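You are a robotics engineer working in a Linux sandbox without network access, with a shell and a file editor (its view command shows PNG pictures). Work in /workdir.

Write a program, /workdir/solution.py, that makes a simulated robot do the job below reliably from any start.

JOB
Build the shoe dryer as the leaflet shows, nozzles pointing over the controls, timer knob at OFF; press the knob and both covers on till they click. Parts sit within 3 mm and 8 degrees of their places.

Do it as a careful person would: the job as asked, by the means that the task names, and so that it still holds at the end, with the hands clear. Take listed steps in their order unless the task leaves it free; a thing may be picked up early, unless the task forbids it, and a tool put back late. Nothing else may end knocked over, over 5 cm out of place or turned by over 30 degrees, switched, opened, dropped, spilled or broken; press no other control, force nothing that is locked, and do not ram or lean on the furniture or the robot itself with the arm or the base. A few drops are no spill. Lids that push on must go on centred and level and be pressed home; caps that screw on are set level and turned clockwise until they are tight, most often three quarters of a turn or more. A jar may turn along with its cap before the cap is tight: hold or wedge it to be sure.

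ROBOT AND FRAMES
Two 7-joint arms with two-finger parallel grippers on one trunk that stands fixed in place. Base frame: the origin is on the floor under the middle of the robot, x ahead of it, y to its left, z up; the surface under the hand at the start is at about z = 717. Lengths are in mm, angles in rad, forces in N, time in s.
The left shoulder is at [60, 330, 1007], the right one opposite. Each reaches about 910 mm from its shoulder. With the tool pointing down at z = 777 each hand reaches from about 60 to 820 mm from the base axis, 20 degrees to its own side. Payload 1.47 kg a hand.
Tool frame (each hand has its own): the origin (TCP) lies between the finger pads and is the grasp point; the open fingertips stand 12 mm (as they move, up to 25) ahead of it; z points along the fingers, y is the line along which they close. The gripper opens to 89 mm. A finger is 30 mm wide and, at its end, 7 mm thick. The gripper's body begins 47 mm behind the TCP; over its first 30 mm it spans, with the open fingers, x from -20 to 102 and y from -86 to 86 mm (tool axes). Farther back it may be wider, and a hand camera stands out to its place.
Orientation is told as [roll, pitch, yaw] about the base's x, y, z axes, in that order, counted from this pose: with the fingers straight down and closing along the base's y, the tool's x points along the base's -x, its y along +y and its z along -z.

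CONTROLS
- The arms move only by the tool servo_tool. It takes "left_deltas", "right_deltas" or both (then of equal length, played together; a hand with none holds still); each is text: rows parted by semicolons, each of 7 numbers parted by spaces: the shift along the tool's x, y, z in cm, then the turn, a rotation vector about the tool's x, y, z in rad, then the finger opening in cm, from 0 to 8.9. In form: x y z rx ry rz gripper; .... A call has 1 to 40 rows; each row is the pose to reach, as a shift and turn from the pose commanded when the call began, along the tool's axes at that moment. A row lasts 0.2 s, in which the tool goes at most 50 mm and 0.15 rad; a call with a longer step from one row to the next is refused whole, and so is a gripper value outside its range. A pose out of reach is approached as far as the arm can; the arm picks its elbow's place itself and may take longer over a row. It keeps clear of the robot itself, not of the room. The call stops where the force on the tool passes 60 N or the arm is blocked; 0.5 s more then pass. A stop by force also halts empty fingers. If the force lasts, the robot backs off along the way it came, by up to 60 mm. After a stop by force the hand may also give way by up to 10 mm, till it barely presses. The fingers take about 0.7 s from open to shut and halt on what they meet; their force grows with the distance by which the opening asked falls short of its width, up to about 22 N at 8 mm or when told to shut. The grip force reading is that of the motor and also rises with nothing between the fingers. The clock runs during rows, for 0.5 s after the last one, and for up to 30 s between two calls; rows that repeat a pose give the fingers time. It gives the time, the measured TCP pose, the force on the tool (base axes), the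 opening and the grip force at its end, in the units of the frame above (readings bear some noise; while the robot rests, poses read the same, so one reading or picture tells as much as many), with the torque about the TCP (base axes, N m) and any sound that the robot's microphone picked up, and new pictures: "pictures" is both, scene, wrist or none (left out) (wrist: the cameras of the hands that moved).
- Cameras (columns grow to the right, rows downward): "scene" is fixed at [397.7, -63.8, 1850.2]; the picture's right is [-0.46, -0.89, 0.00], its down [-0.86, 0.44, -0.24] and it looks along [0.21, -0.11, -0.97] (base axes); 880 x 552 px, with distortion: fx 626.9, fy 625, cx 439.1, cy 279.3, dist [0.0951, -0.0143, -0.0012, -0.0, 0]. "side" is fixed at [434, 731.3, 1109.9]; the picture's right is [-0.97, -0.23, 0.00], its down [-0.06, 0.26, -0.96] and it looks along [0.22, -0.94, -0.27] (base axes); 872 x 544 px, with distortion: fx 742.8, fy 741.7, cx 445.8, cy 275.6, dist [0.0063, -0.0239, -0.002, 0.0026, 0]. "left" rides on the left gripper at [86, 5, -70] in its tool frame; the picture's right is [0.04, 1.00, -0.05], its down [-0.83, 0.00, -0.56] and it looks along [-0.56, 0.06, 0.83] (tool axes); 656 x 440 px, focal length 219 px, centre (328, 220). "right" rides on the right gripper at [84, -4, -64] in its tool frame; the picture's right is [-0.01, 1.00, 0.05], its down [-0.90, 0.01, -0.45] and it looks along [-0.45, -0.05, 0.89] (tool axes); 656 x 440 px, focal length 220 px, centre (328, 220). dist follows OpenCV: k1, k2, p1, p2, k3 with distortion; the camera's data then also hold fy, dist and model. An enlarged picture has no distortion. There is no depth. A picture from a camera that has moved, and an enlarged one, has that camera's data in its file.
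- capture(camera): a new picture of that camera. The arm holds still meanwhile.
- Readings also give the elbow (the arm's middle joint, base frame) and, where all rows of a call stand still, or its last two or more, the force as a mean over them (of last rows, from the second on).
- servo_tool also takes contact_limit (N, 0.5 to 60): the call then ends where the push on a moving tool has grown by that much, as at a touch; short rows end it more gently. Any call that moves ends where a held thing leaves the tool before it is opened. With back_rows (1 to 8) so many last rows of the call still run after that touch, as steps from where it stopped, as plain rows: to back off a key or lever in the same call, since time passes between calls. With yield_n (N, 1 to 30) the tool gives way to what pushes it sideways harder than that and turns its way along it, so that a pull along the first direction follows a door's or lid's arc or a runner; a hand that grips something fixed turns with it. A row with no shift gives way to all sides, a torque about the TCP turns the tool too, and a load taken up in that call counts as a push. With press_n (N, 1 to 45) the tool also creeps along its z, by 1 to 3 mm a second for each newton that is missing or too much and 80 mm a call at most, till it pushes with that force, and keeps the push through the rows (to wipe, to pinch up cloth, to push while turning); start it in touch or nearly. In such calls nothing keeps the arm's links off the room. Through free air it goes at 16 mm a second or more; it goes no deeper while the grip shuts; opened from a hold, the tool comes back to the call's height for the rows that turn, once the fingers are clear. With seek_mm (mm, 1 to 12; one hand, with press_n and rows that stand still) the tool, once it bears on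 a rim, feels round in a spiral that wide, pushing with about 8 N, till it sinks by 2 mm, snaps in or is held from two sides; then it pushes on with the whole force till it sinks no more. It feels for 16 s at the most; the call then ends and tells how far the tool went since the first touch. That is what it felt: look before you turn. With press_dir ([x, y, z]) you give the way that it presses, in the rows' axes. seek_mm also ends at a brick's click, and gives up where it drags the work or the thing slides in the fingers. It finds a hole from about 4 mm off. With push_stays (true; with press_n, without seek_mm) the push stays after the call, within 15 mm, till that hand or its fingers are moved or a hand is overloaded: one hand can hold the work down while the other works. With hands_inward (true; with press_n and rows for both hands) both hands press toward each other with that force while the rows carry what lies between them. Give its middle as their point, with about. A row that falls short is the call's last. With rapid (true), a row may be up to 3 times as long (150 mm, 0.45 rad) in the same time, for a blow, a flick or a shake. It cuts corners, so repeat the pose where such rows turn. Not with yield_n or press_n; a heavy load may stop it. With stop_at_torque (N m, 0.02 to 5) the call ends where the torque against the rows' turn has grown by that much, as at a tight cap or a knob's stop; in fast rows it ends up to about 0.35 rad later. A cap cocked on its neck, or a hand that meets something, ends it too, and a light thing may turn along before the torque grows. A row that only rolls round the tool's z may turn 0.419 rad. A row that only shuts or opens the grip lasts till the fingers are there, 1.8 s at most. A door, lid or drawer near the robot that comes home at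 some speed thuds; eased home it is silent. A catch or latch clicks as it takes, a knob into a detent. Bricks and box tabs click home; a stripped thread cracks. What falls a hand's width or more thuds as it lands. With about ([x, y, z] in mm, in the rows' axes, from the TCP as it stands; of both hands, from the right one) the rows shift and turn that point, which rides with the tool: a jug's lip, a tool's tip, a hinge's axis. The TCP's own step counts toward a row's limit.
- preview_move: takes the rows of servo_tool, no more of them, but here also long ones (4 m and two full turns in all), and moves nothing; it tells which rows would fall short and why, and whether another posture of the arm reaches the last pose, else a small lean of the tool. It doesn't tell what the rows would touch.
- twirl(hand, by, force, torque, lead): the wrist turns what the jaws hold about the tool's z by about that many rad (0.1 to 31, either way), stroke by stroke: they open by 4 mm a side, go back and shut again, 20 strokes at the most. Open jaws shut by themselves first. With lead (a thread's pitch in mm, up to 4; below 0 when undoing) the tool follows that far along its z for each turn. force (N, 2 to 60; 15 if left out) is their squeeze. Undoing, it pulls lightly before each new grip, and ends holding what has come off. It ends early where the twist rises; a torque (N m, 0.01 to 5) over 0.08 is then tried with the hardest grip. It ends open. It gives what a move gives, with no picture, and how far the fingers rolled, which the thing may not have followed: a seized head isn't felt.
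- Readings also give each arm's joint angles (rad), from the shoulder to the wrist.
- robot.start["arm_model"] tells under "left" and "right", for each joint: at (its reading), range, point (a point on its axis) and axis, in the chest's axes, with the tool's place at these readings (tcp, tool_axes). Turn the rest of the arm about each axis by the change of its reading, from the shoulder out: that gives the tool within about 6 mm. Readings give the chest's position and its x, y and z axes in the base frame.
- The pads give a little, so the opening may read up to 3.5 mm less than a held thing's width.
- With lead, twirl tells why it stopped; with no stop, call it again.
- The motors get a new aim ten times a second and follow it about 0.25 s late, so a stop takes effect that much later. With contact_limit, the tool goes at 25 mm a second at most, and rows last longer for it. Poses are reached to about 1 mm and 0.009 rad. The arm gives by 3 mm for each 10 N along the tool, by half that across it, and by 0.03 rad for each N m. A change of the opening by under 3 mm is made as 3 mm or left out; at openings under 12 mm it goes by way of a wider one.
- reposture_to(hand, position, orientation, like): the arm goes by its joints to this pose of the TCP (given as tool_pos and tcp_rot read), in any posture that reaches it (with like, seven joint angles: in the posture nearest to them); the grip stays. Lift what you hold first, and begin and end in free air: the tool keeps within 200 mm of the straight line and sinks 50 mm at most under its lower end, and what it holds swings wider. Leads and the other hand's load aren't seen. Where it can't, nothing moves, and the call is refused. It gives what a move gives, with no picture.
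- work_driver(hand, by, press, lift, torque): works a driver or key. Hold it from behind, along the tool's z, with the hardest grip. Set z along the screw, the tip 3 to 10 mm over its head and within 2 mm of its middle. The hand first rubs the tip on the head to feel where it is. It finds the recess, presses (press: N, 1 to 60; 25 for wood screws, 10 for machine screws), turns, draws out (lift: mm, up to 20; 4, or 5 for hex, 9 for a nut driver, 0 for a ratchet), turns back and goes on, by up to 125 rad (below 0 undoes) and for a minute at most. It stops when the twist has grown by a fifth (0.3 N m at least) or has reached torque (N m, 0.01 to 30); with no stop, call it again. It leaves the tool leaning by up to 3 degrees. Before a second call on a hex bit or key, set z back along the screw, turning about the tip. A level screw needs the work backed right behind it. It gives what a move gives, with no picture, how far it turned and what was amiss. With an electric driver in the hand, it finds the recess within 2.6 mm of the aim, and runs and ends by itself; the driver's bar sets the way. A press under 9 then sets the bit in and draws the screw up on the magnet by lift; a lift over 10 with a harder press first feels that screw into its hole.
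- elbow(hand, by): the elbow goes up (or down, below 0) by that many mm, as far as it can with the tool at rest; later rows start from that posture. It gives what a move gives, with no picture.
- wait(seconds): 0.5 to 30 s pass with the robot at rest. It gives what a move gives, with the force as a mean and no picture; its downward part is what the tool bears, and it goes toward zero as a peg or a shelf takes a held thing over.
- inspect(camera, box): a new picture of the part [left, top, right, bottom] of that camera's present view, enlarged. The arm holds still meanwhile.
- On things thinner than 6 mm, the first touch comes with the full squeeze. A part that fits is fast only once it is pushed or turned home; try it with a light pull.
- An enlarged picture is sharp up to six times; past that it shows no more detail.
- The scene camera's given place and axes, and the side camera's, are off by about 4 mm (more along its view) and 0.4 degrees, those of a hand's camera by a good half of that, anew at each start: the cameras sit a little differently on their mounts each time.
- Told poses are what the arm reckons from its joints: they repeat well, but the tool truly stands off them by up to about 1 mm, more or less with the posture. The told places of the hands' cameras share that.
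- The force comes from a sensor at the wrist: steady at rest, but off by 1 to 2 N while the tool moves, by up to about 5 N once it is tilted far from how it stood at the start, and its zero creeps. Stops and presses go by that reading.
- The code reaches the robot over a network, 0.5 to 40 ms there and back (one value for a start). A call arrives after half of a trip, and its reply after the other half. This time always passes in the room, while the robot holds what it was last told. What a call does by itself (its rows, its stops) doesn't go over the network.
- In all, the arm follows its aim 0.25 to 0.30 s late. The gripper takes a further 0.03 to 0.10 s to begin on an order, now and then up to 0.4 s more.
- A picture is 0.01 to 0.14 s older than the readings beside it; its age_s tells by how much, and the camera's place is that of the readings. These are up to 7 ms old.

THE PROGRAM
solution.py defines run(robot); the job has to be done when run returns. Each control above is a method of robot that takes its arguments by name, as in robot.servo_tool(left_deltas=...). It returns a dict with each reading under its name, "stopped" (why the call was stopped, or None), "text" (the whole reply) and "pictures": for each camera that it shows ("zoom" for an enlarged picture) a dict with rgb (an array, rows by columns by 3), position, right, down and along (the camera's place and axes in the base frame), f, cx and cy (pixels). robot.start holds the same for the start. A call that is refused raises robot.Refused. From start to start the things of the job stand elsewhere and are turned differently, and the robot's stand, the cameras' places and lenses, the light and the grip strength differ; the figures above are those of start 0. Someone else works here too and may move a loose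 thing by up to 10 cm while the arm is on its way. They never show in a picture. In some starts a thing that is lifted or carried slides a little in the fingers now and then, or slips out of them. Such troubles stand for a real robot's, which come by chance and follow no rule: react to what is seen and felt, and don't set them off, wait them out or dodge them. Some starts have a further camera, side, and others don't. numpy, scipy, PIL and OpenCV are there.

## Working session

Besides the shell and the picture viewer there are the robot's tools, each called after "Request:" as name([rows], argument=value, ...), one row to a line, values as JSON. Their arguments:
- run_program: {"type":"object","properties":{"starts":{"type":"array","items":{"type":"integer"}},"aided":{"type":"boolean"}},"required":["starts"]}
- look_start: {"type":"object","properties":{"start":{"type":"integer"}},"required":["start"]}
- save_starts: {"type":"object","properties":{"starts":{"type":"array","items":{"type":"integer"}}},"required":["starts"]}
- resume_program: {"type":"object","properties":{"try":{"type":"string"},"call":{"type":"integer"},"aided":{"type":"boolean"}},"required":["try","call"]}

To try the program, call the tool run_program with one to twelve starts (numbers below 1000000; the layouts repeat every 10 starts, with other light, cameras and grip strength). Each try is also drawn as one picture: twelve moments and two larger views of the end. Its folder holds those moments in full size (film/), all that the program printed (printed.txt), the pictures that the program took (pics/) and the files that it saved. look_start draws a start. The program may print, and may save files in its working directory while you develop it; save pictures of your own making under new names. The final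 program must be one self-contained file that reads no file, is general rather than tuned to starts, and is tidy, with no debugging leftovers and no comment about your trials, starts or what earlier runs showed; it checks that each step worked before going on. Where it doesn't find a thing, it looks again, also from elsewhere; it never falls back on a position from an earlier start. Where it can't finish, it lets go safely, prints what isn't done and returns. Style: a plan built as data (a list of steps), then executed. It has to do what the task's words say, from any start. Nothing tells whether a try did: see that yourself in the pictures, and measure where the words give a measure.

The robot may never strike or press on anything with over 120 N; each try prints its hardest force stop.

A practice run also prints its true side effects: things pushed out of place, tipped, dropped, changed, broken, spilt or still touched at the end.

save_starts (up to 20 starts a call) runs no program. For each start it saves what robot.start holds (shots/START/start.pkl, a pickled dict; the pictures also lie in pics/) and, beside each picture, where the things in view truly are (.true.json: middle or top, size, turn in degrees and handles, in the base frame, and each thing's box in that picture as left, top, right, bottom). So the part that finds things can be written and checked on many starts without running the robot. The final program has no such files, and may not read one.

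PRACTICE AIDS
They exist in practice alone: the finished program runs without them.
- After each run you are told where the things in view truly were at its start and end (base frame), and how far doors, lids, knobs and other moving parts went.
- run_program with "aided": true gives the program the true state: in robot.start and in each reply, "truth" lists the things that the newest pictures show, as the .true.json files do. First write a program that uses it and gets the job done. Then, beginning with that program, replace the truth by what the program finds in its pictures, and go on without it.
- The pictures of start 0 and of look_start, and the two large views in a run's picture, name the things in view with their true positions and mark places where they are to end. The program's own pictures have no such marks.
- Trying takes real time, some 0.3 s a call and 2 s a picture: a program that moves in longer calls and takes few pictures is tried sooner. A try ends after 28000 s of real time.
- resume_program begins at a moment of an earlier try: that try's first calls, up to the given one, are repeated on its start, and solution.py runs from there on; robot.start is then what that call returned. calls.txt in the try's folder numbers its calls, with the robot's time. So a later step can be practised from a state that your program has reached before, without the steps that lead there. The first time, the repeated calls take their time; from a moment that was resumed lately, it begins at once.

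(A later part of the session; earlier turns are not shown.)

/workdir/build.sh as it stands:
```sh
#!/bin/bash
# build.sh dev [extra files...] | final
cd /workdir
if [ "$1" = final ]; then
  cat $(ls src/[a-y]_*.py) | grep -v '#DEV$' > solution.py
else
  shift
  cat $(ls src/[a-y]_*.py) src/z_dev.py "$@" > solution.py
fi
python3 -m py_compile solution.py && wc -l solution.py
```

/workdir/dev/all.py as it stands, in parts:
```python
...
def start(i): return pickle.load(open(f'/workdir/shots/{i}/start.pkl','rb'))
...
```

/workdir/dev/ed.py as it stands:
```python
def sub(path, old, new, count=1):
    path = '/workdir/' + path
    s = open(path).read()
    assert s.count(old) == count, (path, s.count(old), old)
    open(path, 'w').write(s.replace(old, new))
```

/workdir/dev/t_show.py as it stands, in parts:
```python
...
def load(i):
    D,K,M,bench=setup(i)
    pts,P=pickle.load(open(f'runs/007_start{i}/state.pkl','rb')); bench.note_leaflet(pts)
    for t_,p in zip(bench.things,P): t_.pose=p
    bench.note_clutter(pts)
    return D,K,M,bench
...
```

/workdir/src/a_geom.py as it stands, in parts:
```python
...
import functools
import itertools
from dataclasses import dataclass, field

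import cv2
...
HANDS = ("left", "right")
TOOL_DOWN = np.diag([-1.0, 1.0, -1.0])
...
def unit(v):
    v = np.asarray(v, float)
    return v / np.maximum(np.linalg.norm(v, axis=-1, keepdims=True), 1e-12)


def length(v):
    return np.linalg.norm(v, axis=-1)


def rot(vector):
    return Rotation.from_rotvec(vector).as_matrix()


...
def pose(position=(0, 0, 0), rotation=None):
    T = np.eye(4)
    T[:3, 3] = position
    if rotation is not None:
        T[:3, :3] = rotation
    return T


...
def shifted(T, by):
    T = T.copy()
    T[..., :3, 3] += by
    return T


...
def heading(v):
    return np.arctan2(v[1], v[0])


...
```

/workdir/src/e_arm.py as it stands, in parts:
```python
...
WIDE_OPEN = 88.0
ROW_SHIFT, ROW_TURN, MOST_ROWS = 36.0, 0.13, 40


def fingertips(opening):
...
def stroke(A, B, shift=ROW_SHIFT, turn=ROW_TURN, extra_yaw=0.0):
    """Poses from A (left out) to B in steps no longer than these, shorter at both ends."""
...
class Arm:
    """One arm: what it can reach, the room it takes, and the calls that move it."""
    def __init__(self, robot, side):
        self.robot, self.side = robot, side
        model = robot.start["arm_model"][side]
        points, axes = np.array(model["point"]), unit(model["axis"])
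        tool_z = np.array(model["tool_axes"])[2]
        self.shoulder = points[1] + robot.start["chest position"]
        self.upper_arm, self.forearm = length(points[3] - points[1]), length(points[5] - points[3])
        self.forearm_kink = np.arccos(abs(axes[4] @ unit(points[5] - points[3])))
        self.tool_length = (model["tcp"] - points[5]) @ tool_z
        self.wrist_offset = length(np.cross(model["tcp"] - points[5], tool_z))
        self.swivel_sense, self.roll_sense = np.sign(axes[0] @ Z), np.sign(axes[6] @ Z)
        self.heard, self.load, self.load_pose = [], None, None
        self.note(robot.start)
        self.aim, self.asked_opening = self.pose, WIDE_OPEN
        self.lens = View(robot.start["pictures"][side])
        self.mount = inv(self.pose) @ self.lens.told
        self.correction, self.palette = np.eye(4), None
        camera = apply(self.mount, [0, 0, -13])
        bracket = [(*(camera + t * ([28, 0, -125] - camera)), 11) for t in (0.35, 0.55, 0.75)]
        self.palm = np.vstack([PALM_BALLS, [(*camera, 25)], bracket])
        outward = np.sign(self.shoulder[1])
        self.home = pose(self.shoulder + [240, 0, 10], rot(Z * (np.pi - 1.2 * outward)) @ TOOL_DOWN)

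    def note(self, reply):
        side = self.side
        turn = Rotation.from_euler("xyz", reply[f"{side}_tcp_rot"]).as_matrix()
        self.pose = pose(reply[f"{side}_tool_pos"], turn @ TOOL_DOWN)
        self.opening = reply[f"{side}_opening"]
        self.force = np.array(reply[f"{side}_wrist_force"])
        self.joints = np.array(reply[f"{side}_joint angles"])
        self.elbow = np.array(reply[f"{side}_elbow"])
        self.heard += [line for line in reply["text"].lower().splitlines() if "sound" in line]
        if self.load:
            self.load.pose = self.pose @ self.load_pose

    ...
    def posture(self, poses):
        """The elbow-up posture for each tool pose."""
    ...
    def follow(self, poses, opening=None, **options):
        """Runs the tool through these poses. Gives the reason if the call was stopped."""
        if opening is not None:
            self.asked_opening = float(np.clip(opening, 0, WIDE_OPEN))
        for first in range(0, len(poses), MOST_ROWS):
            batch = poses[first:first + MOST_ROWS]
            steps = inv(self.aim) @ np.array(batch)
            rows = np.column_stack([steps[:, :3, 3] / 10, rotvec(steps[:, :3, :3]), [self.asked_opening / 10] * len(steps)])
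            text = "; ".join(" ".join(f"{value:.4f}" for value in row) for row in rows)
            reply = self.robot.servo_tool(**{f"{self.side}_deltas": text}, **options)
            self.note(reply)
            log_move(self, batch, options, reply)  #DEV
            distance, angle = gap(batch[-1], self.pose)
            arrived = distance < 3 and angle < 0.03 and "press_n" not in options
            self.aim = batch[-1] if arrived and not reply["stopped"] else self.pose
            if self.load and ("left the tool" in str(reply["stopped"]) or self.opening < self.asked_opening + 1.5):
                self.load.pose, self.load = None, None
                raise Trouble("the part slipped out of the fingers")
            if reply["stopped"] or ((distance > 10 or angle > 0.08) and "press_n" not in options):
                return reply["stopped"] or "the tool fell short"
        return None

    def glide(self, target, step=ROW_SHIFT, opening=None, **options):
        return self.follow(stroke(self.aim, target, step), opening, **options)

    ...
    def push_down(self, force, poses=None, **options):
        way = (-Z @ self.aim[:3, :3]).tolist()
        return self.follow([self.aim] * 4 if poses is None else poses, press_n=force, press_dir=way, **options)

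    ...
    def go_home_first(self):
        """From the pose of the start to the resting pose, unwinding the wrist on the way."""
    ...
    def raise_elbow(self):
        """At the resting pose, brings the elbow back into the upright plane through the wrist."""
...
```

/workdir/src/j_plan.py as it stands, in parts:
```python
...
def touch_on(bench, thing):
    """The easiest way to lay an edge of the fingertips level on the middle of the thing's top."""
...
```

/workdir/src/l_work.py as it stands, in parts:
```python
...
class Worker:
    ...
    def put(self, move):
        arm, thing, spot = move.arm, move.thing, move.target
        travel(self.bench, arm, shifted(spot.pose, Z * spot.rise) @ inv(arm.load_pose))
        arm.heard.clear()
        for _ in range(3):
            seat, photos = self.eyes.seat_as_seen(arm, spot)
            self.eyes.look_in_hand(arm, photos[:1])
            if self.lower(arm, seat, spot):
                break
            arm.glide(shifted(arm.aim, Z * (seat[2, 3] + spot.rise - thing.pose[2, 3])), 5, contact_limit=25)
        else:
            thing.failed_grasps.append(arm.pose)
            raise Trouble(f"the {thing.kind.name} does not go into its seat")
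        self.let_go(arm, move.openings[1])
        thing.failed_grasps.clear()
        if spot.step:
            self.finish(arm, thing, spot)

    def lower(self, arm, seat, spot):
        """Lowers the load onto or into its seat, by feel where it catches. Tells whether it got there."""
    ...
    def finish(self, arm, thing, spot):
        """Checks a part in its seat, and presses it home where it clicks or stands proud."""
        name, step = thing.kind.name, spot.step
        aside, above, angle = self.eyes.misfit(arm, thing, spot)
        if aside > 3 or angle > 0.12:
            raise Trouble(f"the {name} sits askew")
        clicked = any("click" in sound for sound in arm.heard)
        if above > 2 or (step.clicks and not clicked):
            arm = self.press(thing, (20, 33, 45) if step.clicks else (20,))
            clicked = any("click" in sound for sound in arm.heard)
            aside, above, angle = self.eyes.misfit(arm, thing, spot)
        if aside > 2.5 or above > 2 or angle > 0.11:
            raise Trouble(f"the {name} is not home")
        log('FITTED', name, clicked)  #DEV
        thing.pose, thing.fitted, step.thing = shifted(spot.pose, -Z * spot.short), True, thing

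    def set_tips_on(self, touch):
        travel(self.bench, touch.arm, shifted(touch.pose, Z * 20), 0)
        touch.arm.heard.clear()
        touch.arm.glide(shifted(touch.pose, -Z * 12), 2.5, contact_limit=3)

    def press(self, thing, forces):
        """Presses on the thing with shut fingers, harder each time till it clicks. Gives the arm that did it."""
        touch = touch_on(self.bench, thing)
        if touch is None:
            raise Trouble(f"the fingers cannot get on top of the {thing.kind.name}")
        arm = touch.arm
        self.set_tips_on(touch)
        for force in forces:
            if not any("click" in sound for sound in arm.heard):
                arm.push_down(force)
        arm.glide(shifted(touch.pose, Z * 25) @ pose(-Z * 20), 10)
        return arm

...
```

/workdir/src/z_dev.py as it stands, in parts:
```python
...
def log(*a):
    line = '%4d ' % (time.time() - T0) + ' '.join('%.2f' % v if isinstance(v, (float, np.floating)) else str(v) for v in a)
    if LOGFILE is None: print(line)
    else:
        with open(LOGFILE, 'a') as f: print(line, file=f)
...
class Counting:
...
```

```bash
cd /workdir && sed -n 1,400p runs/008_start13/log.txt | cut -c1-260 | sed -n 120,300p
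```

```text
 204    #122 t=208 r 2  at [545.5 -77.5 784.2] err [ 0.5 -0.8  0. ] 0.005 o 64.00 F [-0.2 -0.1  0. ] elb 29  
 205    #123 t=211 r 10 {'contact_limit': 5} at [544.3 -76.  748.2] err [-0.2 -0.  -0.9] 0.002 o 64.00 F [0.  0.  0.2] elb 31  
 207    #124 t=212 r 1  at [544.6 -76.3 749.7] err [ 0.1 -0.3  0.6] 0.002 o 48.30 F [0.2 0.1 2. ] elb 31  
 209    #125 t=214 r 7 {'contact_limit': 20} at [544.9 -75.8 778.9] err [ 0.4  0.2 -0.2] 0.002 o 48.30 F [-0.2 -0.1 -0.2] elb 30  
 210   in hand air filter 0.89 310.40 0.34 [-0.76 -0.04  0.5 ] [-0.12 -0.29 -0.09] 23 TRUE off [ 0.4 -0.3 -1.5] yaw 11.0 tilt 0
 213    #127 t=218 r 18  at [ 709.  -141.4  819.2] err [ 0.2 -0.5  0.1] 0.005 o 48.30 F [-0.1 -0.1  0. ] elb 12  
 214   seat base 0.92 1396.50 0.07 [-0.21 -0.1  -0.68] [ 0.12 -0.16  0.02] 24
 215   in hand air filter 0.62 620.80 0.29 [ 0.04 -0.17  0.22] [ 0.01  0.07 -0.14] 25 TRUE off [ 0.8 -0.7 -1.4] yaw -90.0 tilt 0
 217    #131 t=220 r 4  at [ 708.5 -141.1  799.7] err [ 0.3 -0.4 -0.5] 0.007 o 48.30 F [ 0.  -0.2  0.1] elb 13  
 218    #132 t=222 r 3  at [ 708.9 -141.2  801.1] err [ 0.9 -0.5  0.3] 0.005 o 48.30 F [-0.1 -0.1 -0.1] elb 12  
 219    #133 t=223 r 3  at [ 707.7 -141.2  800.3] err [ 0.2 -0.5  0.4] 0.006 o 48.30 F [-0.2 -0.1 -0.1] elb 13  
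 221    #134 t=224 r 6 {'contact_limit': 6} at [ 708.3 -141.5  793.5] err [ 0.8 -0.8  1.7] 0.005 o 48.30 F [-0.8 -0.3  2.7] elb 13  
 221   lowered 6.64 -0.16
 224    #135 t=225 r 1  at [ 708.2 -141.2  791.7] err [ 0.7 -0.5 -0.1] 0.005 o 57.20 F [0.1 0.4 0.9] elb 13  
 226    #136 t=227 r 6  at [ 707.1 -141.2  836.8] err [ 0.1 -0.5 -0. ] 0.005 o 57.20 F [-0.1 -0.2 -0.1] elb 13  
 227   seat base 0.93 1434.00 0.09 [-0.56 -0.15 -0.49] [ 0.14 -0.19  0.03] 26
 227   misfit air filter 0.64 659.20 [ 0.02 -0.28  0.01] [ 0.17 -0.3  -0.  ] 27 TRUE off [-0.2 -0.8 -1.8] yaw -90.0 tilt 0
 227 FITTED air filter False
 230    #140 t=231 r 17  at [ 300.1 -329.7 1016.9] err [ 0.   0.4 -0.2] 0.004 o 30.00 F [-0.1  0.1  0. ] elb 64  
 230 reposture right [ 0.   -0.85  0.    2.57  0.    1.42 -1.2 ] [-125.  -329.8 1240. ] [-125.05 -330.41 1240.24]
 232   review air filter True 0.96 329.60 [ 0.35 -0.47 -0.24]
 232   review fan wheel True 0.00 0.00 [0. 0. 0.]
 233 ==== turn 5 call 144 done 3 missing ['peg', 'peg']
 233 MOVE timer knob right cost 5.18 lean 19>19 w 30.85 open [47. 40.] tips [5.7 9.9 9.9] from [563.6 102.9 720.5] yaw 51.2 tilt 0.8 to seat [721.9 -54.1 768.1] yaw -98.9 tilt 0.0 short 0
 235    #145 t=237 r 18  at [566.7  91.9 796.1] err [-0.5  0.9  0.3] 0.003 o 47.20 F [-0.2  0.  -0.1] elb 37  
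 236   close timer knob 0.98 166.40 0.70 [0.49 0.96 0.41] [564.1 103.8 720.9] yaw 52.5 tilt 0.1 30 
 236 MOVE timer knob right cost 4.64 lean 19>19 w 30.85 open [47. 40.] tips [5.7 9.9 9.9] from [564.1 103.8 720.9] yaw 52.5 tilt 0.1 to seat [721.9 -54.1 768.1] yaw -98.9 tilt 0.0 short 0
 236    #147 t=238 r 2  at [567.3  96.9 787.7] err [-0.2  1.4  0.9] 0.007 o 47.20 F [-0.1 -0.2  0. ] elb 38  
 238    #148 t=241 r 10 {'contact_limit': 5} at [562.7 106.2 754.1] err [-0.4  1.   1.1] 0.008 o 47.20 F [ 0.1 -0.1  0. ] elb 38  
 239    #149 t=242 r 1  at [562.6 106.2 754. ] err [-0.5  1.   1. ] 0.004 o 30.80 F [ 0.  -0.1  0. ] elb 38  
 240    #150 t=244 r 7 {'contact_limit': 20} at [562.5 106.6 784. ] err [-0.6  1.4  1. ] 0.004 o 30.80 F [-0.1 -0.1 -0.1] elb 37  
 241   in hand timer knob 0.98 152.00 0.50 [ 0.11  0.13 -0.13] [-0.02 -0.08 -0.36] 31 
 246    #152 t=249 r 25  at [724.1 -54.3 827. ] err [-0.   1.5  1.1] 0.008 o 30.80 F [-0.1  0.2 -0.1] elb 63  
 247   seat base 0.91 1259.50 0.11 [ 0.44 -0.72 -0.09] [ 0.03 -0.18  0.05] 32
 248   in hand timer knob 0.97 316.80 0.36 [ 0.22  0.15 -0.19] [ 0.24  0.   -0.25] 33 
 249    #156 t=251 r 3  at [724.3 -56.1 814.6] err [-0.2  1.7  1. ] 0.009 o 30.80 F [-0.2  0.   0.1] elb 63  
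 253    #157 t=253 r 9 {'contact_limit': 6} at [724.8 -56.6 802.4] err [0.3 1.2 4.3] 0.009 o 30.80 F [-2.1 -1.   4.5] elb 64  
 253   lowered 14.01 1.81
 255    #158 t=254 r 1  at [724.7 -56.6 802.4] err [-0.1  0.   0. ] 0.000 o 39.20 F [0.  0.  0.2] elb 64  
 256    #159 t=256 r 6  at [712.7 -47.2 842. ] err [ 0.  -0.2 -2.7] 0.000 o 39.20 F [0. 0. 0.] elb 65  
 256   seat base 0.92 1291.50 0.13 [ 0.31 -0.67 -0.37] [ 0.04 -0.19  0.05] 34
 257   misfit timer knob 0.96 332.80 [0.21 0.16 2.04] [-0.12 -0.12 -0.09] 35 
 258    #163 t=258 r 6  at [724.9 -51.6 829.3] err [-0.1  0.6 -3. ] 0.005 o 0.00 F [ 0.   0.  -0.1] elb 45  
 261    #164 t=260 r 13 {'contact_limit': 3} at [725.7 -52.2 813.8] err [ 0.7  0.  13.5] 0.004 o 0.00 F [-0.1  0.   0.9] elb 45 stopped in row 10 (right hand): the force on the tool changed by as much as was asked; the commanded pose now lies on the row's line
 264    #165 t=262 r 4 {'press_n': 20, 'press_dir': [0.0, 0.15, 0.99]} at [726.4 -52.3 812. ] err [ 0.7 -0.1 -1.8] 0.008 o 0.00 F [-9.8 -3.6 18.5] elb 45  ['heard: snap']
 267    #166 t=263 r 4 {'press_n': 33, 'press_dir': [-0.0, 0.15, 0.99]} at [726.3 -52.3 811.9] err [-0.1  0.  -0.1] 0.005 o 0.00 F [-16.3  -5.8  31.9] elb 46  
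 271    #167 t=264 r 4 {'press_n': 45, 'press_dir': [0.0, 0.16, 0.99]} at [726.4 -52.2 811.8] err [ 0.1  0.1 -0.1] 0.002 o 0.00 F [-24.8  -9.1  44.6] elb 46  
 274    #168 t=266 r 6  at [720.9 -53.7 821.4] err [ -1.5   0.  -35.7] 0.010 o 0.00 F [-0.1  0.   0.2] elb 45  
 275   seat base 0.92 1022.50 0.13 [ 0.52 -0.14 -0.39] [ 0.11 -0.27 -0.03] 36
 275   misfit timer knob 0.98 230.40 [-0.09 -0.01  0.67] [-0.77  0.08  0.78] 37 
 275 FITTED timer knob False
 278    #172 t=271 r 20  at [ 299.4 -328.2 1017.1] err [-0.7  1.9  0. ] 0.005 o 30.00 F [0.2 0.1 0.1] elb 161  
 278 reposture right [ 0.3  -0.88 -0.2   2.58 -0.16  1.44 -1.  ] [-121. -397. 1234.] [-127.3  -332.29 1238.43]
 280   review timer knob True 0.95 166.40 [ 0.34  0.06 -0.05]
 281 ==== turn 6 call 176 done 4 missing ['peg', 'peg']
 281 MOVE cedar cover right cost 3.52 lean 11>19 w 30.04 open [46. 39.] tips [-2.8  0.  10.1] from [ 491.4 -201.7  717.6] yaw 137.1 tilt 13.5 to seat [ 694.9 -226.7  768.1] yaw 81.1 tilt 0.0 short 0
 283    #177 t=277 r 17  at [ 492.5 -215.9  796.5] err [-0.6  0.8  0.2] 0.006 o 45.90 F [ 0.1 -0.1  0. ] elb 0  
 284   close cedar cover 0.90 402.88 0.58 [-0.31  1.27  1.55] [ 491.1 -200.4  719.2] yaw 136.9 tilt 14.8 40 
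 284 MOVE cedar cover right cost 3.09 lean 11>19 w 30.04 open [46. 39.] tips [-2.8  0.  10.1] from [ 491.1 -200.4  719.2] yaw 136.9 tilt 14.8 to seat [ 694.9 -226.7  768.1] yaw 81.1 tilt 0.0 short 0
 284    #179 t=278 r 2  at [ 490.3 -213.   788.2] err [-0.7  0.4  0.1] 0.002 o 45.90 F [-0.1  0.   0.2] elb 0  
 285    #180 t=281 r 10 {'contact_limit': 5} at [ 491.4 -206.3  754.3] err [0.  0.8 0.7] 0.004 o 45.90 F [-0.1  0.1  0.2] elb 3  
 286    #181 t=282 r 1  at [ 491.5 -206.3  754.3] err [0.1 0.8 0.7] 0.004 o 30.00 F [0.  0.  0.3] elb 3  
 288    #182 t=284 r 7 {'contact_limit': 20} at [ 490.6 -206.3  783.7] err [-0.8  0.8  0.1] 0.004 o 30.00 F [-0.1 -0.1 -0.1] elb 1  
 289   in hand cedar cover 0.96 329.28 0.54 [-0.04  0.01  0.22] [0.13 0.44 0.04] 41 
 293    #184 t=288 r 17  at [ 693.1 -237.8  826.7] err [-0.1  0.4  0.1] 0.005 o 30.00 F [0.1 0.  0.1] elb 12  
 294   seat base 0.92 1688.50 0.10 [-0.6   0.46 -0.56] [ 0.03 -0.4  -0.05] 42
 294   in hand cedar cover 0.91 652.16 0.40 [-0.18  0.12  0.17] [-0.01 -0.17  0.06] 43 
 295    #188 t=289 r 3  at [ 692.4 -236.8  818.4] err [-0.2  1.5  0.4] 0.003 o 30.00 F [-0.1 -0.2  0.2] elb 13  
 297    #189 t=290 r 3  at [ 692.5 -238.3  818.1] err [-0.2  1.1  0.4] 0.005 o 30.00 F [ 0.   0.  -0.2] elb 12  
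 298    #190 t=291 r 3  at [ 692.4 -238.4  817.9] err [-0.3  0.6  0.2] 0.007 o 30.00 F [0. 0. 0.] elb 12  
 302    #191 t=294 r 11 {'contact_limit': 6} at [ 692.8 -238.   803. ] err [0.1 1.  3.7] 0.006 o 30.00 F [-2.1 -0.5  5. ] elb 11  
 302   lowered 16.95 2.05
 305    #192 t=296 r 1  at [ 692.6 -237.9  802.9] err [-0.2  0.1 -0.1] 0.002 o 39.70 F [0. 0. 0.] elb 11  
 306    #193 t=297 r 6  at [ 690.2 -253.6  841.6] err [-0.1  0.1 -3.5] 0.000 o 39.70 F [ 0.  -0.1  0. ] elb 12  
 307   seat base 0.94 1911.50 0.12 [-0.59  0.52 -0.49] [-0.01 -0.36 -0.09] 44
 307   misfit cedar cover 0.95 805.76 [0.23 0.11 1.92] [0.02 0.08 0.11] 45 
 308    #197 t=299 r 6  at [ 695.8 -226.5  831.7] err [0.6 0.1 0.5] 0.009 o 0.00 F [0.  0.  0.1] elb 28  
 311    #198 t=302 r 14 {'contact_limit': 3} at [ 695.5 -226.6  812.7] err [ 0.3  0.  13.5] 0.007 o 0.00 F [-0.2 -0.1  0.7] elb 29 stopped in row 10 (right hand): the force on the tool changed by as much as was asked; the commanded pose now lies on the row's l
 314    #199 t=303 r 4 {'press_n': 20, 'press_dir': [-0.0, 0.0, 1.0]} at [ 695.7 -226.6  812.3] err [ 0.2  0.  -0.4] 0.007 o 0.00 F [-9.9 -1.9 20.2] elb 29  
 318    #200 t=305 r 4 {'press_n': 33, 'press_dir': [-0.0, 0.01, 1.0]} at [ 696.9 -226.8  811.8] err [ 1.2 -0.2 -0.5] 0.007 o 0.00 F [-18.2  -3.5  33.9] elb 29  
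 322    #201 t=306 r 4 {'press_n': 45, 'press_dir': [0.0, 0.01, 1.0]} at [ 696.1 -227.   810.7] err [-0.8 -0.2 -1.1] 0.002 o 0.00 F [-25.1  -4.3  44.8] elb 29  ['heard: snap']
 325    #202 t=308 r 6  at [ 694.6 -226.5  826.3] err [ -0.6   0.1 -29.9] 0.008 o 0.00 F [ 0.2 -0.2  0. ] elb 29  
 326   seat base 0.94 1362.50 0.15 [-0.4   0.15 -0.51] [ 0.02 -0.35  0.02] 46
 326   misfit cedar cover 0.96 482.56 [-0.26  0.17  0.4 ] [0.73 0.05 0.15] 47 
 326 FITTED cedar cover False
 329    #206 t=313 r 24  at [ 299.7 -330.1 1016.2] err [-0.4  0.  -0.9] 0.004 o 30.00 F [ 0.  -0.2  0.3] elb 85  
 329 reposture right [-0.   -0.85 -0.    2.58  0.    1.42 -1.2 ] [-126.1 -330.1 1239. ] [-125.75 -329.73 1239.69]
 331   review cedar cover True 0.88 402.56 [0.2  0.11 0.13]
 331   review cedar block True 0.00 0.00 [0. 0. 0.]
 332 ==== turn 7 call 210 done 5 missing ['peg', 'peg']
```

View /workdir/start0/pics/000_side.png

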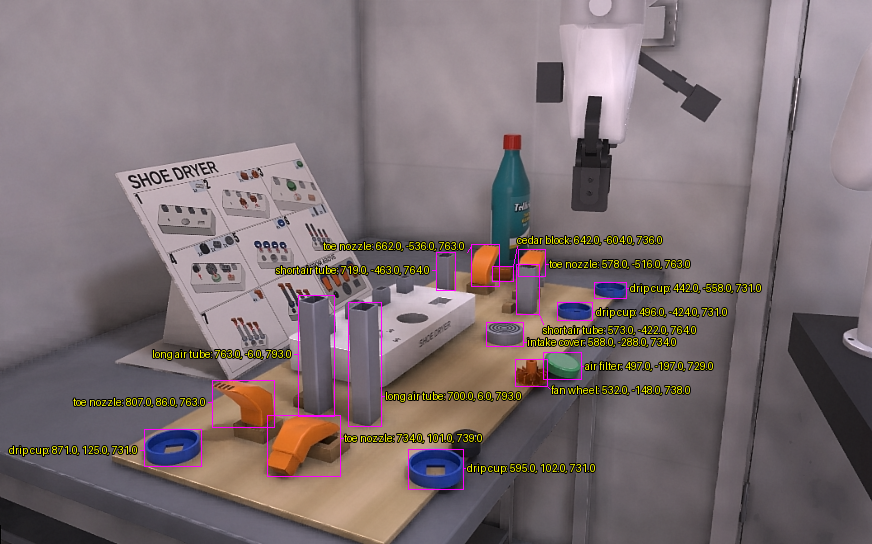

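```bash
cd /workdir && cp -r src bak/src_02 && cat > /tmp/e1.py <<'EOF'
exec(open('/workdir/dev/ed.py').read())
p='/workdir/src/e_arm.py'
sub(p,'''        self.heard, self.load, self.load_pose = [], None, None''','''        self.clicked, self.load, self.load_pose = False, None, None''')
sub(p,'''        self.heard += [line for line in reply["text"].lower().splitlines() if "sound" in line]''','''        self.clicked |= bool(re.search("heard:.*(snap|click)", reply["text"]))''')
sub(p,'''            arrived = distance < 3 and angle < 0.03 and "press_n" not in options
            self.aim = batch[-1] if arrived and not reply["stopped"] else self.pose
''','''            if "press_n" in options:
                self.aim = shifted(self.pose, -Z * GIVE * max(self.force[2], 0))
            elif reply["stopped"] or distance > 3 + 1.5 * GIVE * length(self.force) or angle > 0.05:
                self.aim = self.pose
            else:
                self.aim = batch[-1]
''')
sub(p,'''ROW_SHIFT, ROW_TURN, MOST_ROWS = 36.0, 0.13, 40
''','''ROW_SHIFT, ROW_TURN, MOST_ROWS = 36.0, 0.13, 40
GIVE = 0.7      # by how much the outstretched arm lags behind its aim for each newton
''')
sub('/workdir/src/a_geom.py','import itertools\n','import itertools\nimport re\n')
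p='/workdir/src/l_work.py'
sub(p,'''        arm.heard.clear()
        for _ in range(3):''','''        arm.clicked = False
        for _ in range(3):''')
sub(p,'''        clicked = any("click" in sound for sound in arm.heard)
        if above''','''        clicked = arm.clicked
        if above''')
sub(p,'''            clicked = any("click" in sound for sound in arm.heard)
''','''            clicked = arm.clicked
''')
sub(p,'touch.arm.heard.clear()','touch.arm.clicked = False')
sub(p,'if not any("click" in sound for sound in arm.heard):','if not arm.clicked:')
EOF
python3 /tmp/e1.py && cat > exp/x1.py <<'EOF'

def experiment(worker, steps):
    bench = worker.bench
    thing = next(t for t in bench.things if t.kind.name == 'cedar cover')
    touch = touch_on(bench, thing); arm = touch.arm
    inward = unit((arm.shoulder - thing.middle) * [1, 1, 0])
    for name, opt in [('yield5', dict(yield_n=5)), ('tilt', None), ('yield15', dict(yield_n=15))]:
        log('EXP', name)
        worker.set_tips_on(touch)
        for f in (20, 45):
            if opt is None:
                arm.follow([arm.aim] * 4, press_n=f, press_dir=(unit(-Z + 0.45 * inward) @ arm.aim[:3, :3]).tolist())
            else:
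                arm.push_down(f, **opt)
        for k in range(6):
            arm.follow([shifted(arm.aim, Z * 12)])
        for k in range(2): arm.glide(shifted(touch.pose, Z * 25), 10)
    log('EXP settle')
    for k in range(12):
        T = shifted(touch.pose, [0, 0, 25] + np.random.default_rng(k).normal(0, 1, 3) * (1 if k < 6 else 0.4))
        arm.follow([T] * (1 + k % 3))
EOF
./build.sh dev exp/x1.py && echo '{"try":"008_start13","call":210}' > dev/cfg.json; grep -n "heard" -r runs/008_start13/log.txt | cut -c1-60,150-260
```

```text
2415 solution.py
164: 264    #165 t=262 r 4 {'press_n': 20, 'press_dir': [0.0] elb 45  ['heard: snap']
200: 322    #201 t=306 r 4 {'press_n': 45, 'press_dir': [0.0 44.8] elb 29  ['heard: snap']Traceback (most recent call last):
  File "/tmp/e1.py", line 3, in <module>
    sub(p,'''        self.heard, self.load, self.load_pose = [], None, None''','''        self.clicked, self.load, self.load_pose = False, None, None''')
    ~~~^^^^^^^^^^^^^^^^^^^^^^^^^^^^^^^^^^^^^^^^^^^^^^^^^^^^^^^^^^^^^^^^^^^^^^^^^^^^^^^^^^^^^^^^^^^^^^^^^^^^^^^^^^^^^^^^^^^^^^^^^^^^^^^^^^^^^^^^^^^^^^^^^^
  File "<string>", line 3, in sub
FileNotFoundError: [Errno 2] No such file or directory: '/workdir//workdir/src/e_arm.py'
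cat: exp/x1.py: No such file or directory
```

Request:
resume_program(try="008_start13", call=210, aided=true)

```text
start 13: the program ran to its end; ended at 614 s after 155 calls; force stops 0; side effects: room door leaf is still touched; picture: runs/009_start13/film.png
truly, at the start (base frame, mm): fan wheel middle [607.0, 10.0, 736.0], turned 101.0 degrees; air filter middle [544.0, -76.0, 730.0], turned 11.0 degrees; cedar block middle [780.0, -351.0, 734.0], turned -94.0 degrees; drip cup middle [583.0, 190.0, 729.0], turned -68.0 degrees; long air tube middle [769.0, 72.0, 791.0], turned 81.0 degrees; toe nozzle middle [867.0, 202.0, 731.0], turned 125.0 degrees; drip cup middle [527.0, 58.0, 726.0], turned -62.0 degrees; long air tube middle [682.0, 85.0, 791.0], turned 84.0 degrees; toe nozzle middle [682.0, 229.0, 731.0], turned -98.0 degrees; drip cup middle [546.0, -542.0, 726.0], turned -2.0 degrees; short air tube middle [703.0, -522.0, 762.0], turned 86.0 degrees; toe nozzle middle [728.0, -439.0, 731.0], turned -3.0 degrees; drip cup middle [489.0, -401.0, 729.0], turned -119.0 degrees; short air tube middle [607.0, -233.0, 762.0], turned 19.0 degrees; toe nozzle middle [615.0, -481.0, 731.0], turned 88.0 degrees; intake cover middle [620.0, -80.0, 732.0], turned 180.0 degrees
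truly, at the end (base frame, mm): fan wheel middle [703.0, -141.0, 751.0], turned -42.0 degrees; air filter middle [703.0, -141.0, 774.0], turned -90.0 degrees; cedar block middle [689.0, -227.0, 771.0], turned -99.0 degrees; drip cup middle [781.0, -117.0, 776.0], turned -99.0 degrees; long air tube middle [769.0, 72.0, 791.0], turned 81.0 degrees; toe nozzle middle [868.0, 202.0, 731.0], turned 125.0 degrees; drip cup middle [757.0, -259.0, 776.0], turned 81.0 degrees; long air tube middle [683.0, 85.0, 791.0], turned 84.0 degrees; toe nozzle middle [682.0, 229.0, 731.0], turned -98.0 degrees; drip cup middle [769.0, -188.0, 776.0], turned 82.0 degrees; short air tube middle [703.0, -522.0, 762.0], turned 86.0 degrees; toe nozzle middle [729.0, -439.0, 731.0], turned -2.0 degrees; drip cup middle [792.0, -46.0, 776.0], turned 81.0 degrees; short air tube middle [608.0, -233.0, 762.0], turned 19.0 degrees; toe nozzle middle [615.0, -481.0, 731.0], turned 88.0 degrees; intake cover middle [703.0, -141.0, 778.0], turned 150.0 degrees
Trying anew: the base is not where it was seen.
Trying anew: the base is not where it was seen.
Trying anew: the base is not where it was seen.
Trying anew: the base is not where it was seen.
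Trying anew: the drip cup sits askew.
end the right hand did not get there: stopped in row 17 (right hand): the arm was blocked; the commanded pose is now the measured one
['drip cup', 'drip cup', 'drip cup', 'drip cup', 'short tube', 'short tube', 'long tube', 'long tube', 'nozzle', 'nozzle', 'nozzle', 'nozzle']
```

```bash
cd /workdir && grep -E "MOVE|TROUBLE|FITTED|turn|seat|misfit|lowered|sought|blocked|reposture" runs/009_start13/log.txt | cut -c1-230; tail -8 runs/009_start13/log.txt | cut -c1-250
```

```text
 247 ==== turn 0 call 210 done 5 missing ['peg', 'peg']
 248 MOVE intake cover right cost 3.68 lean 1>0 w 55.35 open [71. 64.] tips [0.  0.  6.4] from [620.7 -80.3 718.4] yaw 5.2 tilt 1.0 to seat [ 708.4 -140.4  768.1] yaw -23.9 tilt 0.0 short 0
 252 MOVE intake cover right cost 3.10 lean 0>0 w 55.35 open [71. 64.] tips [0.  0.  6.4] from [620.3 -80.4 720.6] yaw 5.9 tilt 0.1 to seat [ 708.4 -140.4  768.1] yaw -23.9 tilt 0.0 short 0
 262   seat base 0.93 1002.50 0.11 [-0.1   0.24 -0.24] [-0.06  0.12 -0.01] 3
 268   lowered 15.72 10.92
 274   lowered 10.92 1.62
 278   seat base 0.92 1220.00 0.10 [ 0.14  0.46 -0.48] [-0.03  0.09 -0.08] 5
 278   misfit intake cover 0.96 1987.20 [0.38 0.07 1.29] [ 0.04 -0.05  0.  ] 6 TRUE off [ 0.9 -0.9 -1.3] yaw 150.0 tilt 0
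 296   seat base 0.94 1357.00 0.09 [ 0.37  0.5  -0.55] [-0.03  0.14 -0.1 ] 7
 297   misfit intake cover 0.95 1353.60 [ 0.07 -0.01  0.11] [ 0.04 -0.09 -0.  ] 8 TRUE off [ 0.8 -0.9 -1.5] yaw 150.0 tilt 0
 297 FITTED intake cover False
 300 ==== turn 1 call 243 done 6 missing ['peg', 'peg']
 301 MOVE drip cup right cost 3.91 lean 8>19 w 54.34 open [70. 63.] tips [-2.1 -7.9  7.1] from [ 548.3 -543.3  719. ] yaw -0.8 tilt 12.0 to seat [ 774.9 -187.2  768.1] yaw 81.1 tilt 0.0 short 0
 304 MOVE drip cup right cost 3.43 lean 8>19 w 54.34 open [70. 63.] tips [-2.1 -7.9  7.1] from [ 546.2 -542.4  718.3] yaw -1.9 tilt 12.0 to seat [ 774.9 -187.2  768.1] yaw 81.1 tilt 0.0 short 0
 315   seat base 0.92 1817.00 0.10 [ 0.74 -0.33 -0.24] [ 0.07 -0.33 -0.07] 12
 330   lowered 28.54 2.55
 334   lowered 2.55 2.55
 388   sought 1.30
 391   lowered 1.30 1.30
 397   seat base 0.29 1941.00 0.13 [-1.26 -0.34  0.85] [-0.82  0.27  0.11] 14
 397 TROUBLE the base is not where it was seen
 402 ==== turn 2 call 270 done 6 missing ['peg', 'peg']
 413 MOVE drip cup right cost 4.43 lean 29>29 w 54.34 open [70. 63.] tips [-2.4 -9.1 10. ] from [582.3 189.7 721.2] yaw 111.8 tilt 0.1 to seat [ 786.  -116.1  768.1] yaw 81.1 tilt 0.0 short 0
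 421 MOVE drip cup right cost 3.91 lean 30>29 w 54.34 open [70. 63.] tips [-2.4 -9.1 10. ] from [584.8 190.5 721.6] yaw 111.7 tilt 0.1 to seat [ 786.  -116.1  768.1] yaw 81.1 tilt 0.0 short 0
 433   seat base 0.87 1582.50 0.12 [-3.4  -2.61  0.02] [-0.01 -0.22 -0.13] 19
 443   lowered 28.23 0.23
 445   seat base 0.34 1962.00 0.16 [-0.57 -1.63  2.33] [ 0.68  0.52 -0.62] 21
 445 TROUBLE the base is not where it was seen
 448 reposture right [-0.   -0.85  0.    2.57  0.    1.42 -1.2 ] [-127.  -329.  1238.9] [-126.66 -330.71 1238.96]
 450 ==== turn 3 call 293 done 6 missing ['peg', 'peg']
 466 MOVE drip cup right cost 3.90 lean 10>10 w 54.34 open [70. 63.] tips [4.5 4.5 4.6] from [ 490.5 -403.4  721.9] yaw 61.4 tilt 0.5 to seat [ 763.8 -258.3  768.1] yaw -98.9 tilt 0.0 short 0
 476 MOVE drip cup right cost 3.85 lean 10>10 w 54.34 open [70. 63.] tips [7.1 7.1 7.3] from [ 489.3 -401.9  721.1] yaw 61.2 tilt 0.2 to seat [ 763.8 -258.3  768.1] yaw -98.9 tilt 0.0 short 0
 492   seat base 0.30 919.50 0.61 [ 0.94 -1.71  0.47] [-0.1  -0.07 -0.04] 26
 492 TROUBLE the base is not where it was seen
 506 reposture right [ 0.   -0.85 -0.    2.57 -0.    1.42 -1.2 ] [-126.1 -330.9 1240.1] [-125.73 -329.45 1239.7 ]
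 509 ==== turn 4 call 316 done 6 missing ['peg', 'peg']
 525 MOVE drip cup right cost 3.97 lean 7>19 w 54.34 open [70. 63.] tips [5.8 5.8 7.1] from [528.1  56.9 718.6] yaw 118.7 tilt 12.8 to seat [ 763.8 -258.3  768.1] yaw -98.9 tilt 0.0 short 0
 535 MOVE drip cup right cost 3.53 lean 7>19 w 54.34 open [70. 63.] tips [5.8 5.8 7.1] from [529.1  57.8 718.2] yaw 118.8 tilt 12.8 to seat [ 763.8 -258.3  768.1] yaw -98.9 tilt 0.0 short 0
 549   seat base 0.41 844.00 0.55 [-0.95 -2.47 -0.14] [ 0.38  0.1  -0.3 ] 32
 556   lowered 28.70 24.30
 559   lowered 24.30 24.30
 588   sought 0.70
 592   lowered 0.70 0.60
 598   seat base 0.30 1022.00 0.43 [-1.94 -0.05  1.12] [-0.67  0.33 -0.36] 34
 598 TROUBLE the base is not where it was seen
 600 reposture right [-0.08 -0.85  0.06  2.58  0.04  1.42 -1.25] [-125.8 -313.  1239. ] [-126.27 -331.03 1239.27]
 603 ==== turn 5 call 343 done 6 missing ['peg', 'peg']
 619 MOVE drip cup right cost 4.69 lean 29>29 w 54.34 open [70. 63.] tips [-2.4  9.1 10. ] from [ 588.2 -119.3  721. ] yaw -143.8 tilt 0.3 to seat [797.1 -45.1 768.1] yaw -98.9 tilt 0.0 short 0
 630 MOVE drip cup right cost 4.19 lean 30>29 w 54.34 open [70. 63.] tips [-2.4  9.1 10. ] from [ 588.9 -119.9  721.5] yaw -143.7 tilt 0.3 to seat [797.1 -45.1 768.1] yaw -98.9 tilt 0.0 short 0
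 642   seat base 0.67 1090.50 0.36 [-2.53  0.82  0.05] [-0.24 -0.07 -0.18] 39
 647   lowered 28.49 24.09
 651   lowered 24.09 24.09
 662   sought 0.08
 664   lowered 0.08 -0.02
 667   seat base 0.91 1385.50 0.15 [-3.41 -1.77  0.25] [-0.02 -0.24 -0.09] 41
 668   misfit drip cup 0.90 616.96 [ 0.15  0.23 -0.24] [-0.54 -0.11 17.49] 42 TRUE off [ 1.9 -0.6 -1.6] yaw 81.0 tilt 0
 668 TROUBLE the drip cup sits askew
 670    #365 t=614 r 18  at [ 334.3 -303.8 1004. ] err [ 34.2  26.3 -13.1] 0.091 o 29.70 F [ 0.4  0.4 -0.3] elb 272 stopped in row 17 (right hand): the arm was blocked; the commanded pose is now the measured one ['the right forear
 664    #359 t=606 r 2 {'contact_limit': 6} at [791.2 -47.  798.4] err [0.  0.2 1.5] 0.002 o 52.40 F [-0.4  0.5  2.6] elb 91  
 664   lowered 0.08 -0.02
 665    #360 t=607 r 1  at [791.1 -47.  796.3] err [-0.1  0.2 -0.6] 0.002 o 63.70 F [ 0.1  0.5 -0.1] elb 91  
 666    #361 t=609 r 6  at [768.7 -50.  835.4] err [ 0.1 -0.1 -0.3] 0.002 o 63.70 F [ 0.2  0.2 -0.3] elb 102  
 667   seat base 0.91 1385.50 0.15 [-3.41 -1.77  0.25] [-0.02 -0.24 -0.09] 41
 668   misfit drip cup 0.90 616.96 [ 0.15  0.23 -0.24] [-0.54 -0.11 17.49] 42 TRUE off [ 1.9 -0.6 -1.6] yaw 81.0 tilt 0
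 668 TROUBLE the drip cup sits askew
 670    #365 t=614 r 18  at [ 334.3 -303.8 1004. ] err [ 34.2  26.3 -13.1] 0.091 o 29.70 F [ 0.4  0.4 -0.3] elb 272 stopped in row 17 (right hand): the arm was blocked; the commanded pose is now the measured one ['the right forearm leant on something
```

View /workdir/runs/009_start13/film.png

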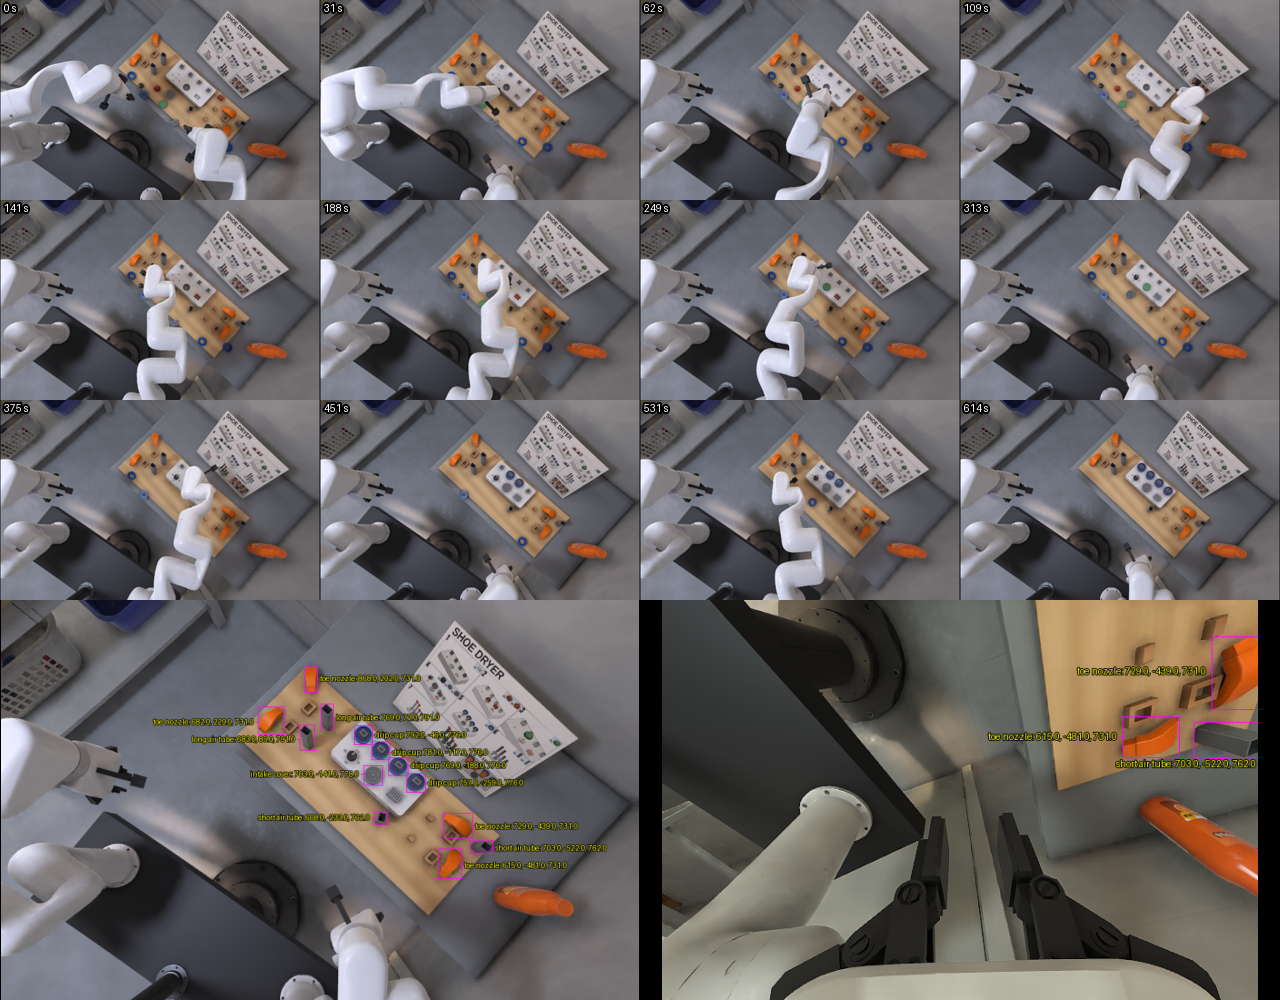

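```bash
cd /workdir && cat dev/ed.py && sed -i "s#'/workdir/src/#'src/#g" /tmp/e1.py && python3 /tmp/e1.py && grep -n "clicked" src/*.py | wc -l; tail -1 runs/009_start13/log.txt | cut -c150-500; python3 - <<'EOF'
import pickle, numpy as np
np.set_printoptions(precision=2, suppress=True, linewidth=200)
for s in range(20):
    d = pickle.load(open(f'/workdir/shots/{s}/start.pkl','rb'))
    if s == 0: print(np.array(d['arm_model']['right']['range']).T)
    print(s, np.array(d['pictures']['scene']['position']).round(), d['left_tool_pos'], d['right_tool_pos'], d['right_elbow'], d['right_joint angles'])
EOF
grep -rn "elbow" exp/*.py | head
```

```text
def sub(path, old, new, count=1):
    path = '/workdir/' + path
    s = open(path).read()
    assert s.count(old) == count, (path, s.count(old), old)
    open(path, 'w').write(s.replace(old, new))
9
he arm was blocked; the commanded pose is now the measured one ['the right forearm leant on something, up to 79 N', 'hardest press of base, trunk or arm so far: 53 N', 'stops so far: 1']
[[-3.05 -2.02 -3.05 -0.05 -3.05 -1.66 -3.05]
 [ 3.05  2.06  3.05  3.16  3.05  3.11  3.05]]
0 [ 398.  -64. 1850.] [463.0, 7.3, 997.9] [460.5, -445.5, 1008.0] [75.9, -265.0, 1296.8] [-1.204, -0.307, 0.827, 2.129, 0.237, 1.236, 2.66]
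1 [ 415.  354. 1787.] [404.4, 225.2, 1102.4] [385.9, -69.1, 1065.3] [52.0, -336.1, 1304.1] [0.677, -0.211, -0.002, 1.983, -0.002, 1.368, -2.466]
2 [ 408. -291. 1766.] [419.3, 195.6, 1013.1] [436.7, -151.1, 1057.4] [73.0, -375.0, 1301.0] [1.145, -0.265, -0.614, 2.002, -0.155, 1.36, -2.562]
3 [ 319. -150. 2199.] [442.2, 138.0, 1006.5] [414.3, -268.3, 1035.1] [77.2, -524.0, 1232.0] [1.445, -0.813, -0.906, 2.197, -0.609, 1.531, -2.388]
4 [ 325.  103. 1786.] [389.7, 247.8, 1054.1] [423.4, -186.1, 1019.0] [60.0, -408.9, 1293.9] [1.152, -0.384, -0.667, 2.183, -0.244, 1.274, -2.546]
5 [ 302. -111. 2178.] [448.1, 368.7, 1056.8] [502.0, -20.4, 988.5] [169.0, -283.0, 1280.0] [0.218, 0.243, 0.442, 1.702, -0.108, 1.222, -2.456]
6 [ 386. -155. 1811.] [357.3, 160.1, 1091.5] [410.5, -212.0, 1024.7] [46.9, -434.8, 1284.9] [1.136, -0.487, -0.668, 2.227, -0.304, 1.321, -2.539]
7 [ 522.   62. 2018.] [553.4, 482.8, 972.4] [419.8, -501.0, 1086.0] [63.0, -270.0, 1298.0] [-1.129, -0.332, 0.571, 1.976, 0.176, 1.449, 2.536]
8 [ 763.  -89. 1852.] [435.2, 158.3, 1014.5] [441.7, -137.7, 1035.3] [78.0, -361.0, 1301.9] [1.136, -0.215, -0.607, 2.03, -0.127, 1.292, -2.567]
9 [ 374.  384. 1776.] [400.2, 232.9, 1050.9] [379.1, -99.0, 1079.2] [42.0, -360.1, 1302.9] [0.803, -0.29, -0.15, 2.012, -0.042, 1.415, -2.473]
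10 [ 432.   66. 1828.] [459.3, 59.5, 1017.1] [430.1, -475.0, 1062.0] [76.0, -237.0, 1289.2] [-1.34, -0.426, 0.787, 2.044, 0.3, 1.414, 2.494]
11 [ 391. -178. 1799.] [441.9, 299.3, 1002.7] [440.4, -142.5, 995.0] [81.0, -362.8, 1302.0] [1.166, -0.216, -0.656, 2.142, -0.141, 1.178, -2.566]
12 [ 449. -255. 1808.] [506.3, 222.1, 992.9] [435.5, -156.7, 1067.8] [70.9, -378.9, 1299.9] [1.143, -0.281, -0.613, 1.984, -0.164, 1.391, -2.566]
13 [ 424. -171. 1863.] [453.8, 92.5, 1013.0] [478.8, -314.3, 1044.1] [96.9, -499.1, 1248.9] [1.51, -0.682, -1.108, 1.997, -0.602, 1.504, -2.587]
14 [ 439.  -36. 1838.] [423.0, 188.8, 1064.7] [447.1, -119.2, 1029.7] [77.9, -330.9, 1304.1] [0.764, -0.131, -0.25, 1.998, -0.033, 1.271, -2.615]
15 [ 385.   76. 1860.] [525.5, 407.2, 1058.9] [461.4, -34.8, 1043.4] [118.0, -289.0, 1296.0] [0.517, 0.065, 0.122, 1.745, -0.009, 1.332, -2.503]
16 [ 341. -161. 1795.] [423.9, 184.2, 1077.0] [417.7, -199.6, 1035.7] [53.0, -422.9, 1290.1] [1.143, -0.44, -0.658, 2.173, -0.272, 1.333, -2.545]
17 [ 532.  165. 1985.] [442.7, 447.6, 1063.1] [404.5, -408.0, 1050.3] [32.9, -199.2, 1272.9] [-1.115, -0.592, 0.681, 2.201, 0.361, 1.431, 2.566]
18 [ 465.  -76. 1846.] [419.3, 196.2, 1085.8] [432.8, -164.1, 1037.3] [69.0, -387.0, 1298.9] [1.154, -0.309, -0.641, 2.086, -0.188, 1.309, -2.559]
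19 [ 314. -210. 2119.] [362.3, 288.4, 1085.2] [382.0, -85.2, 1077.3] [45.8, -348.1, 1304.2] [0.735, -0.253, -0.073, 1.988, -0.019, 1.405, -2.475]
exp/e4.py:40:            if way: arm.follow(way); arm.raise_elbow()
```

```bash
cd /workdir && cat > exp/x2.py <<'EOF'

def run(robot):
    robot = Counting(robot)
    arms = [Arm(robot, side) for side in HANDS]
    for arm in arms: arm.go_home_first()
    arm = arms[0]
    def lateral():
        p = arm.posture(arm.pose[None]); out = unit((p['wrist'][0] - arm.shoulder) * [1, 1, 0])
        return (arm.elbow - arm.shoulder) @ np.cross(Z, out)
    def go(T, n=4, extra=0):
        way = stroke(arm.aim, T, extra_yaw=extra)
        for k in range(0, len(way), n):
            arm.follow(way[k:k + n]); print('  ', arm.pose[:3, 3].round(), arm.joints, 'lat %d' % lateral(), arm.elbow)
    def P(x, y, z, roll, lean=0.0):
        p = np.array([x, y, z], float); az = heading(p - arm.shoulder)
        return pose(p, rot(-lean * rot(Z * az)[:, 1]) @ rot(Z * (np.pi + az + roll)) @ TOOL_DOWN)
    print('out, no roll'); go(P(760, 50, 950, -1.2, 0.4))
    print('back'); go(arm.home); arm.raise_elbow()
    print('out roll to +1.5'); go(P(760, 50, 950, 1.5, 0.4))
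    print('still'); 
    for k in range(2): arm.follow([arm.aim] * 10); print('  ', arm.joints, 'lat %d' % lateral())
    r = robot.elbow(hand='left', by=100); arm.note(r); print(r['text'][-300:], r['stopped'], arm.joints, lateral(), arm.pose[:3, 3])
    print('back with roll'); go(arm.home); 
    r = robot.elbow(hand='left', by=100); arm.note(r); print(r['stopped'], arm.joints, lateral(), arm.pose[:3, 3])
    arm.raise_elbow()
    print('out to 450 then roll'); go(P(510, 330, 1017, -1.2)); go(P(510, 330, 1017, 1.5)); 
    r = robot.elbow(hand='left', by=100); arm.note(r); print(r['stopped'], arm.joints, lateral(), arm.pose[:3, 3])
    print('in with roll 1.5'); go(P(300, 330, 1017, 1.5))
    print('out with roll 1.5'); go(P(510, 330, 1017, 1.5))
    print('roll 2.4'); go(P(510, 330, 1017, 2.4)); go(P(300, 330, 1017, 2.4))
EOF
./build.sh dev exp/x2.py
```

```text
2451 solution.py
```

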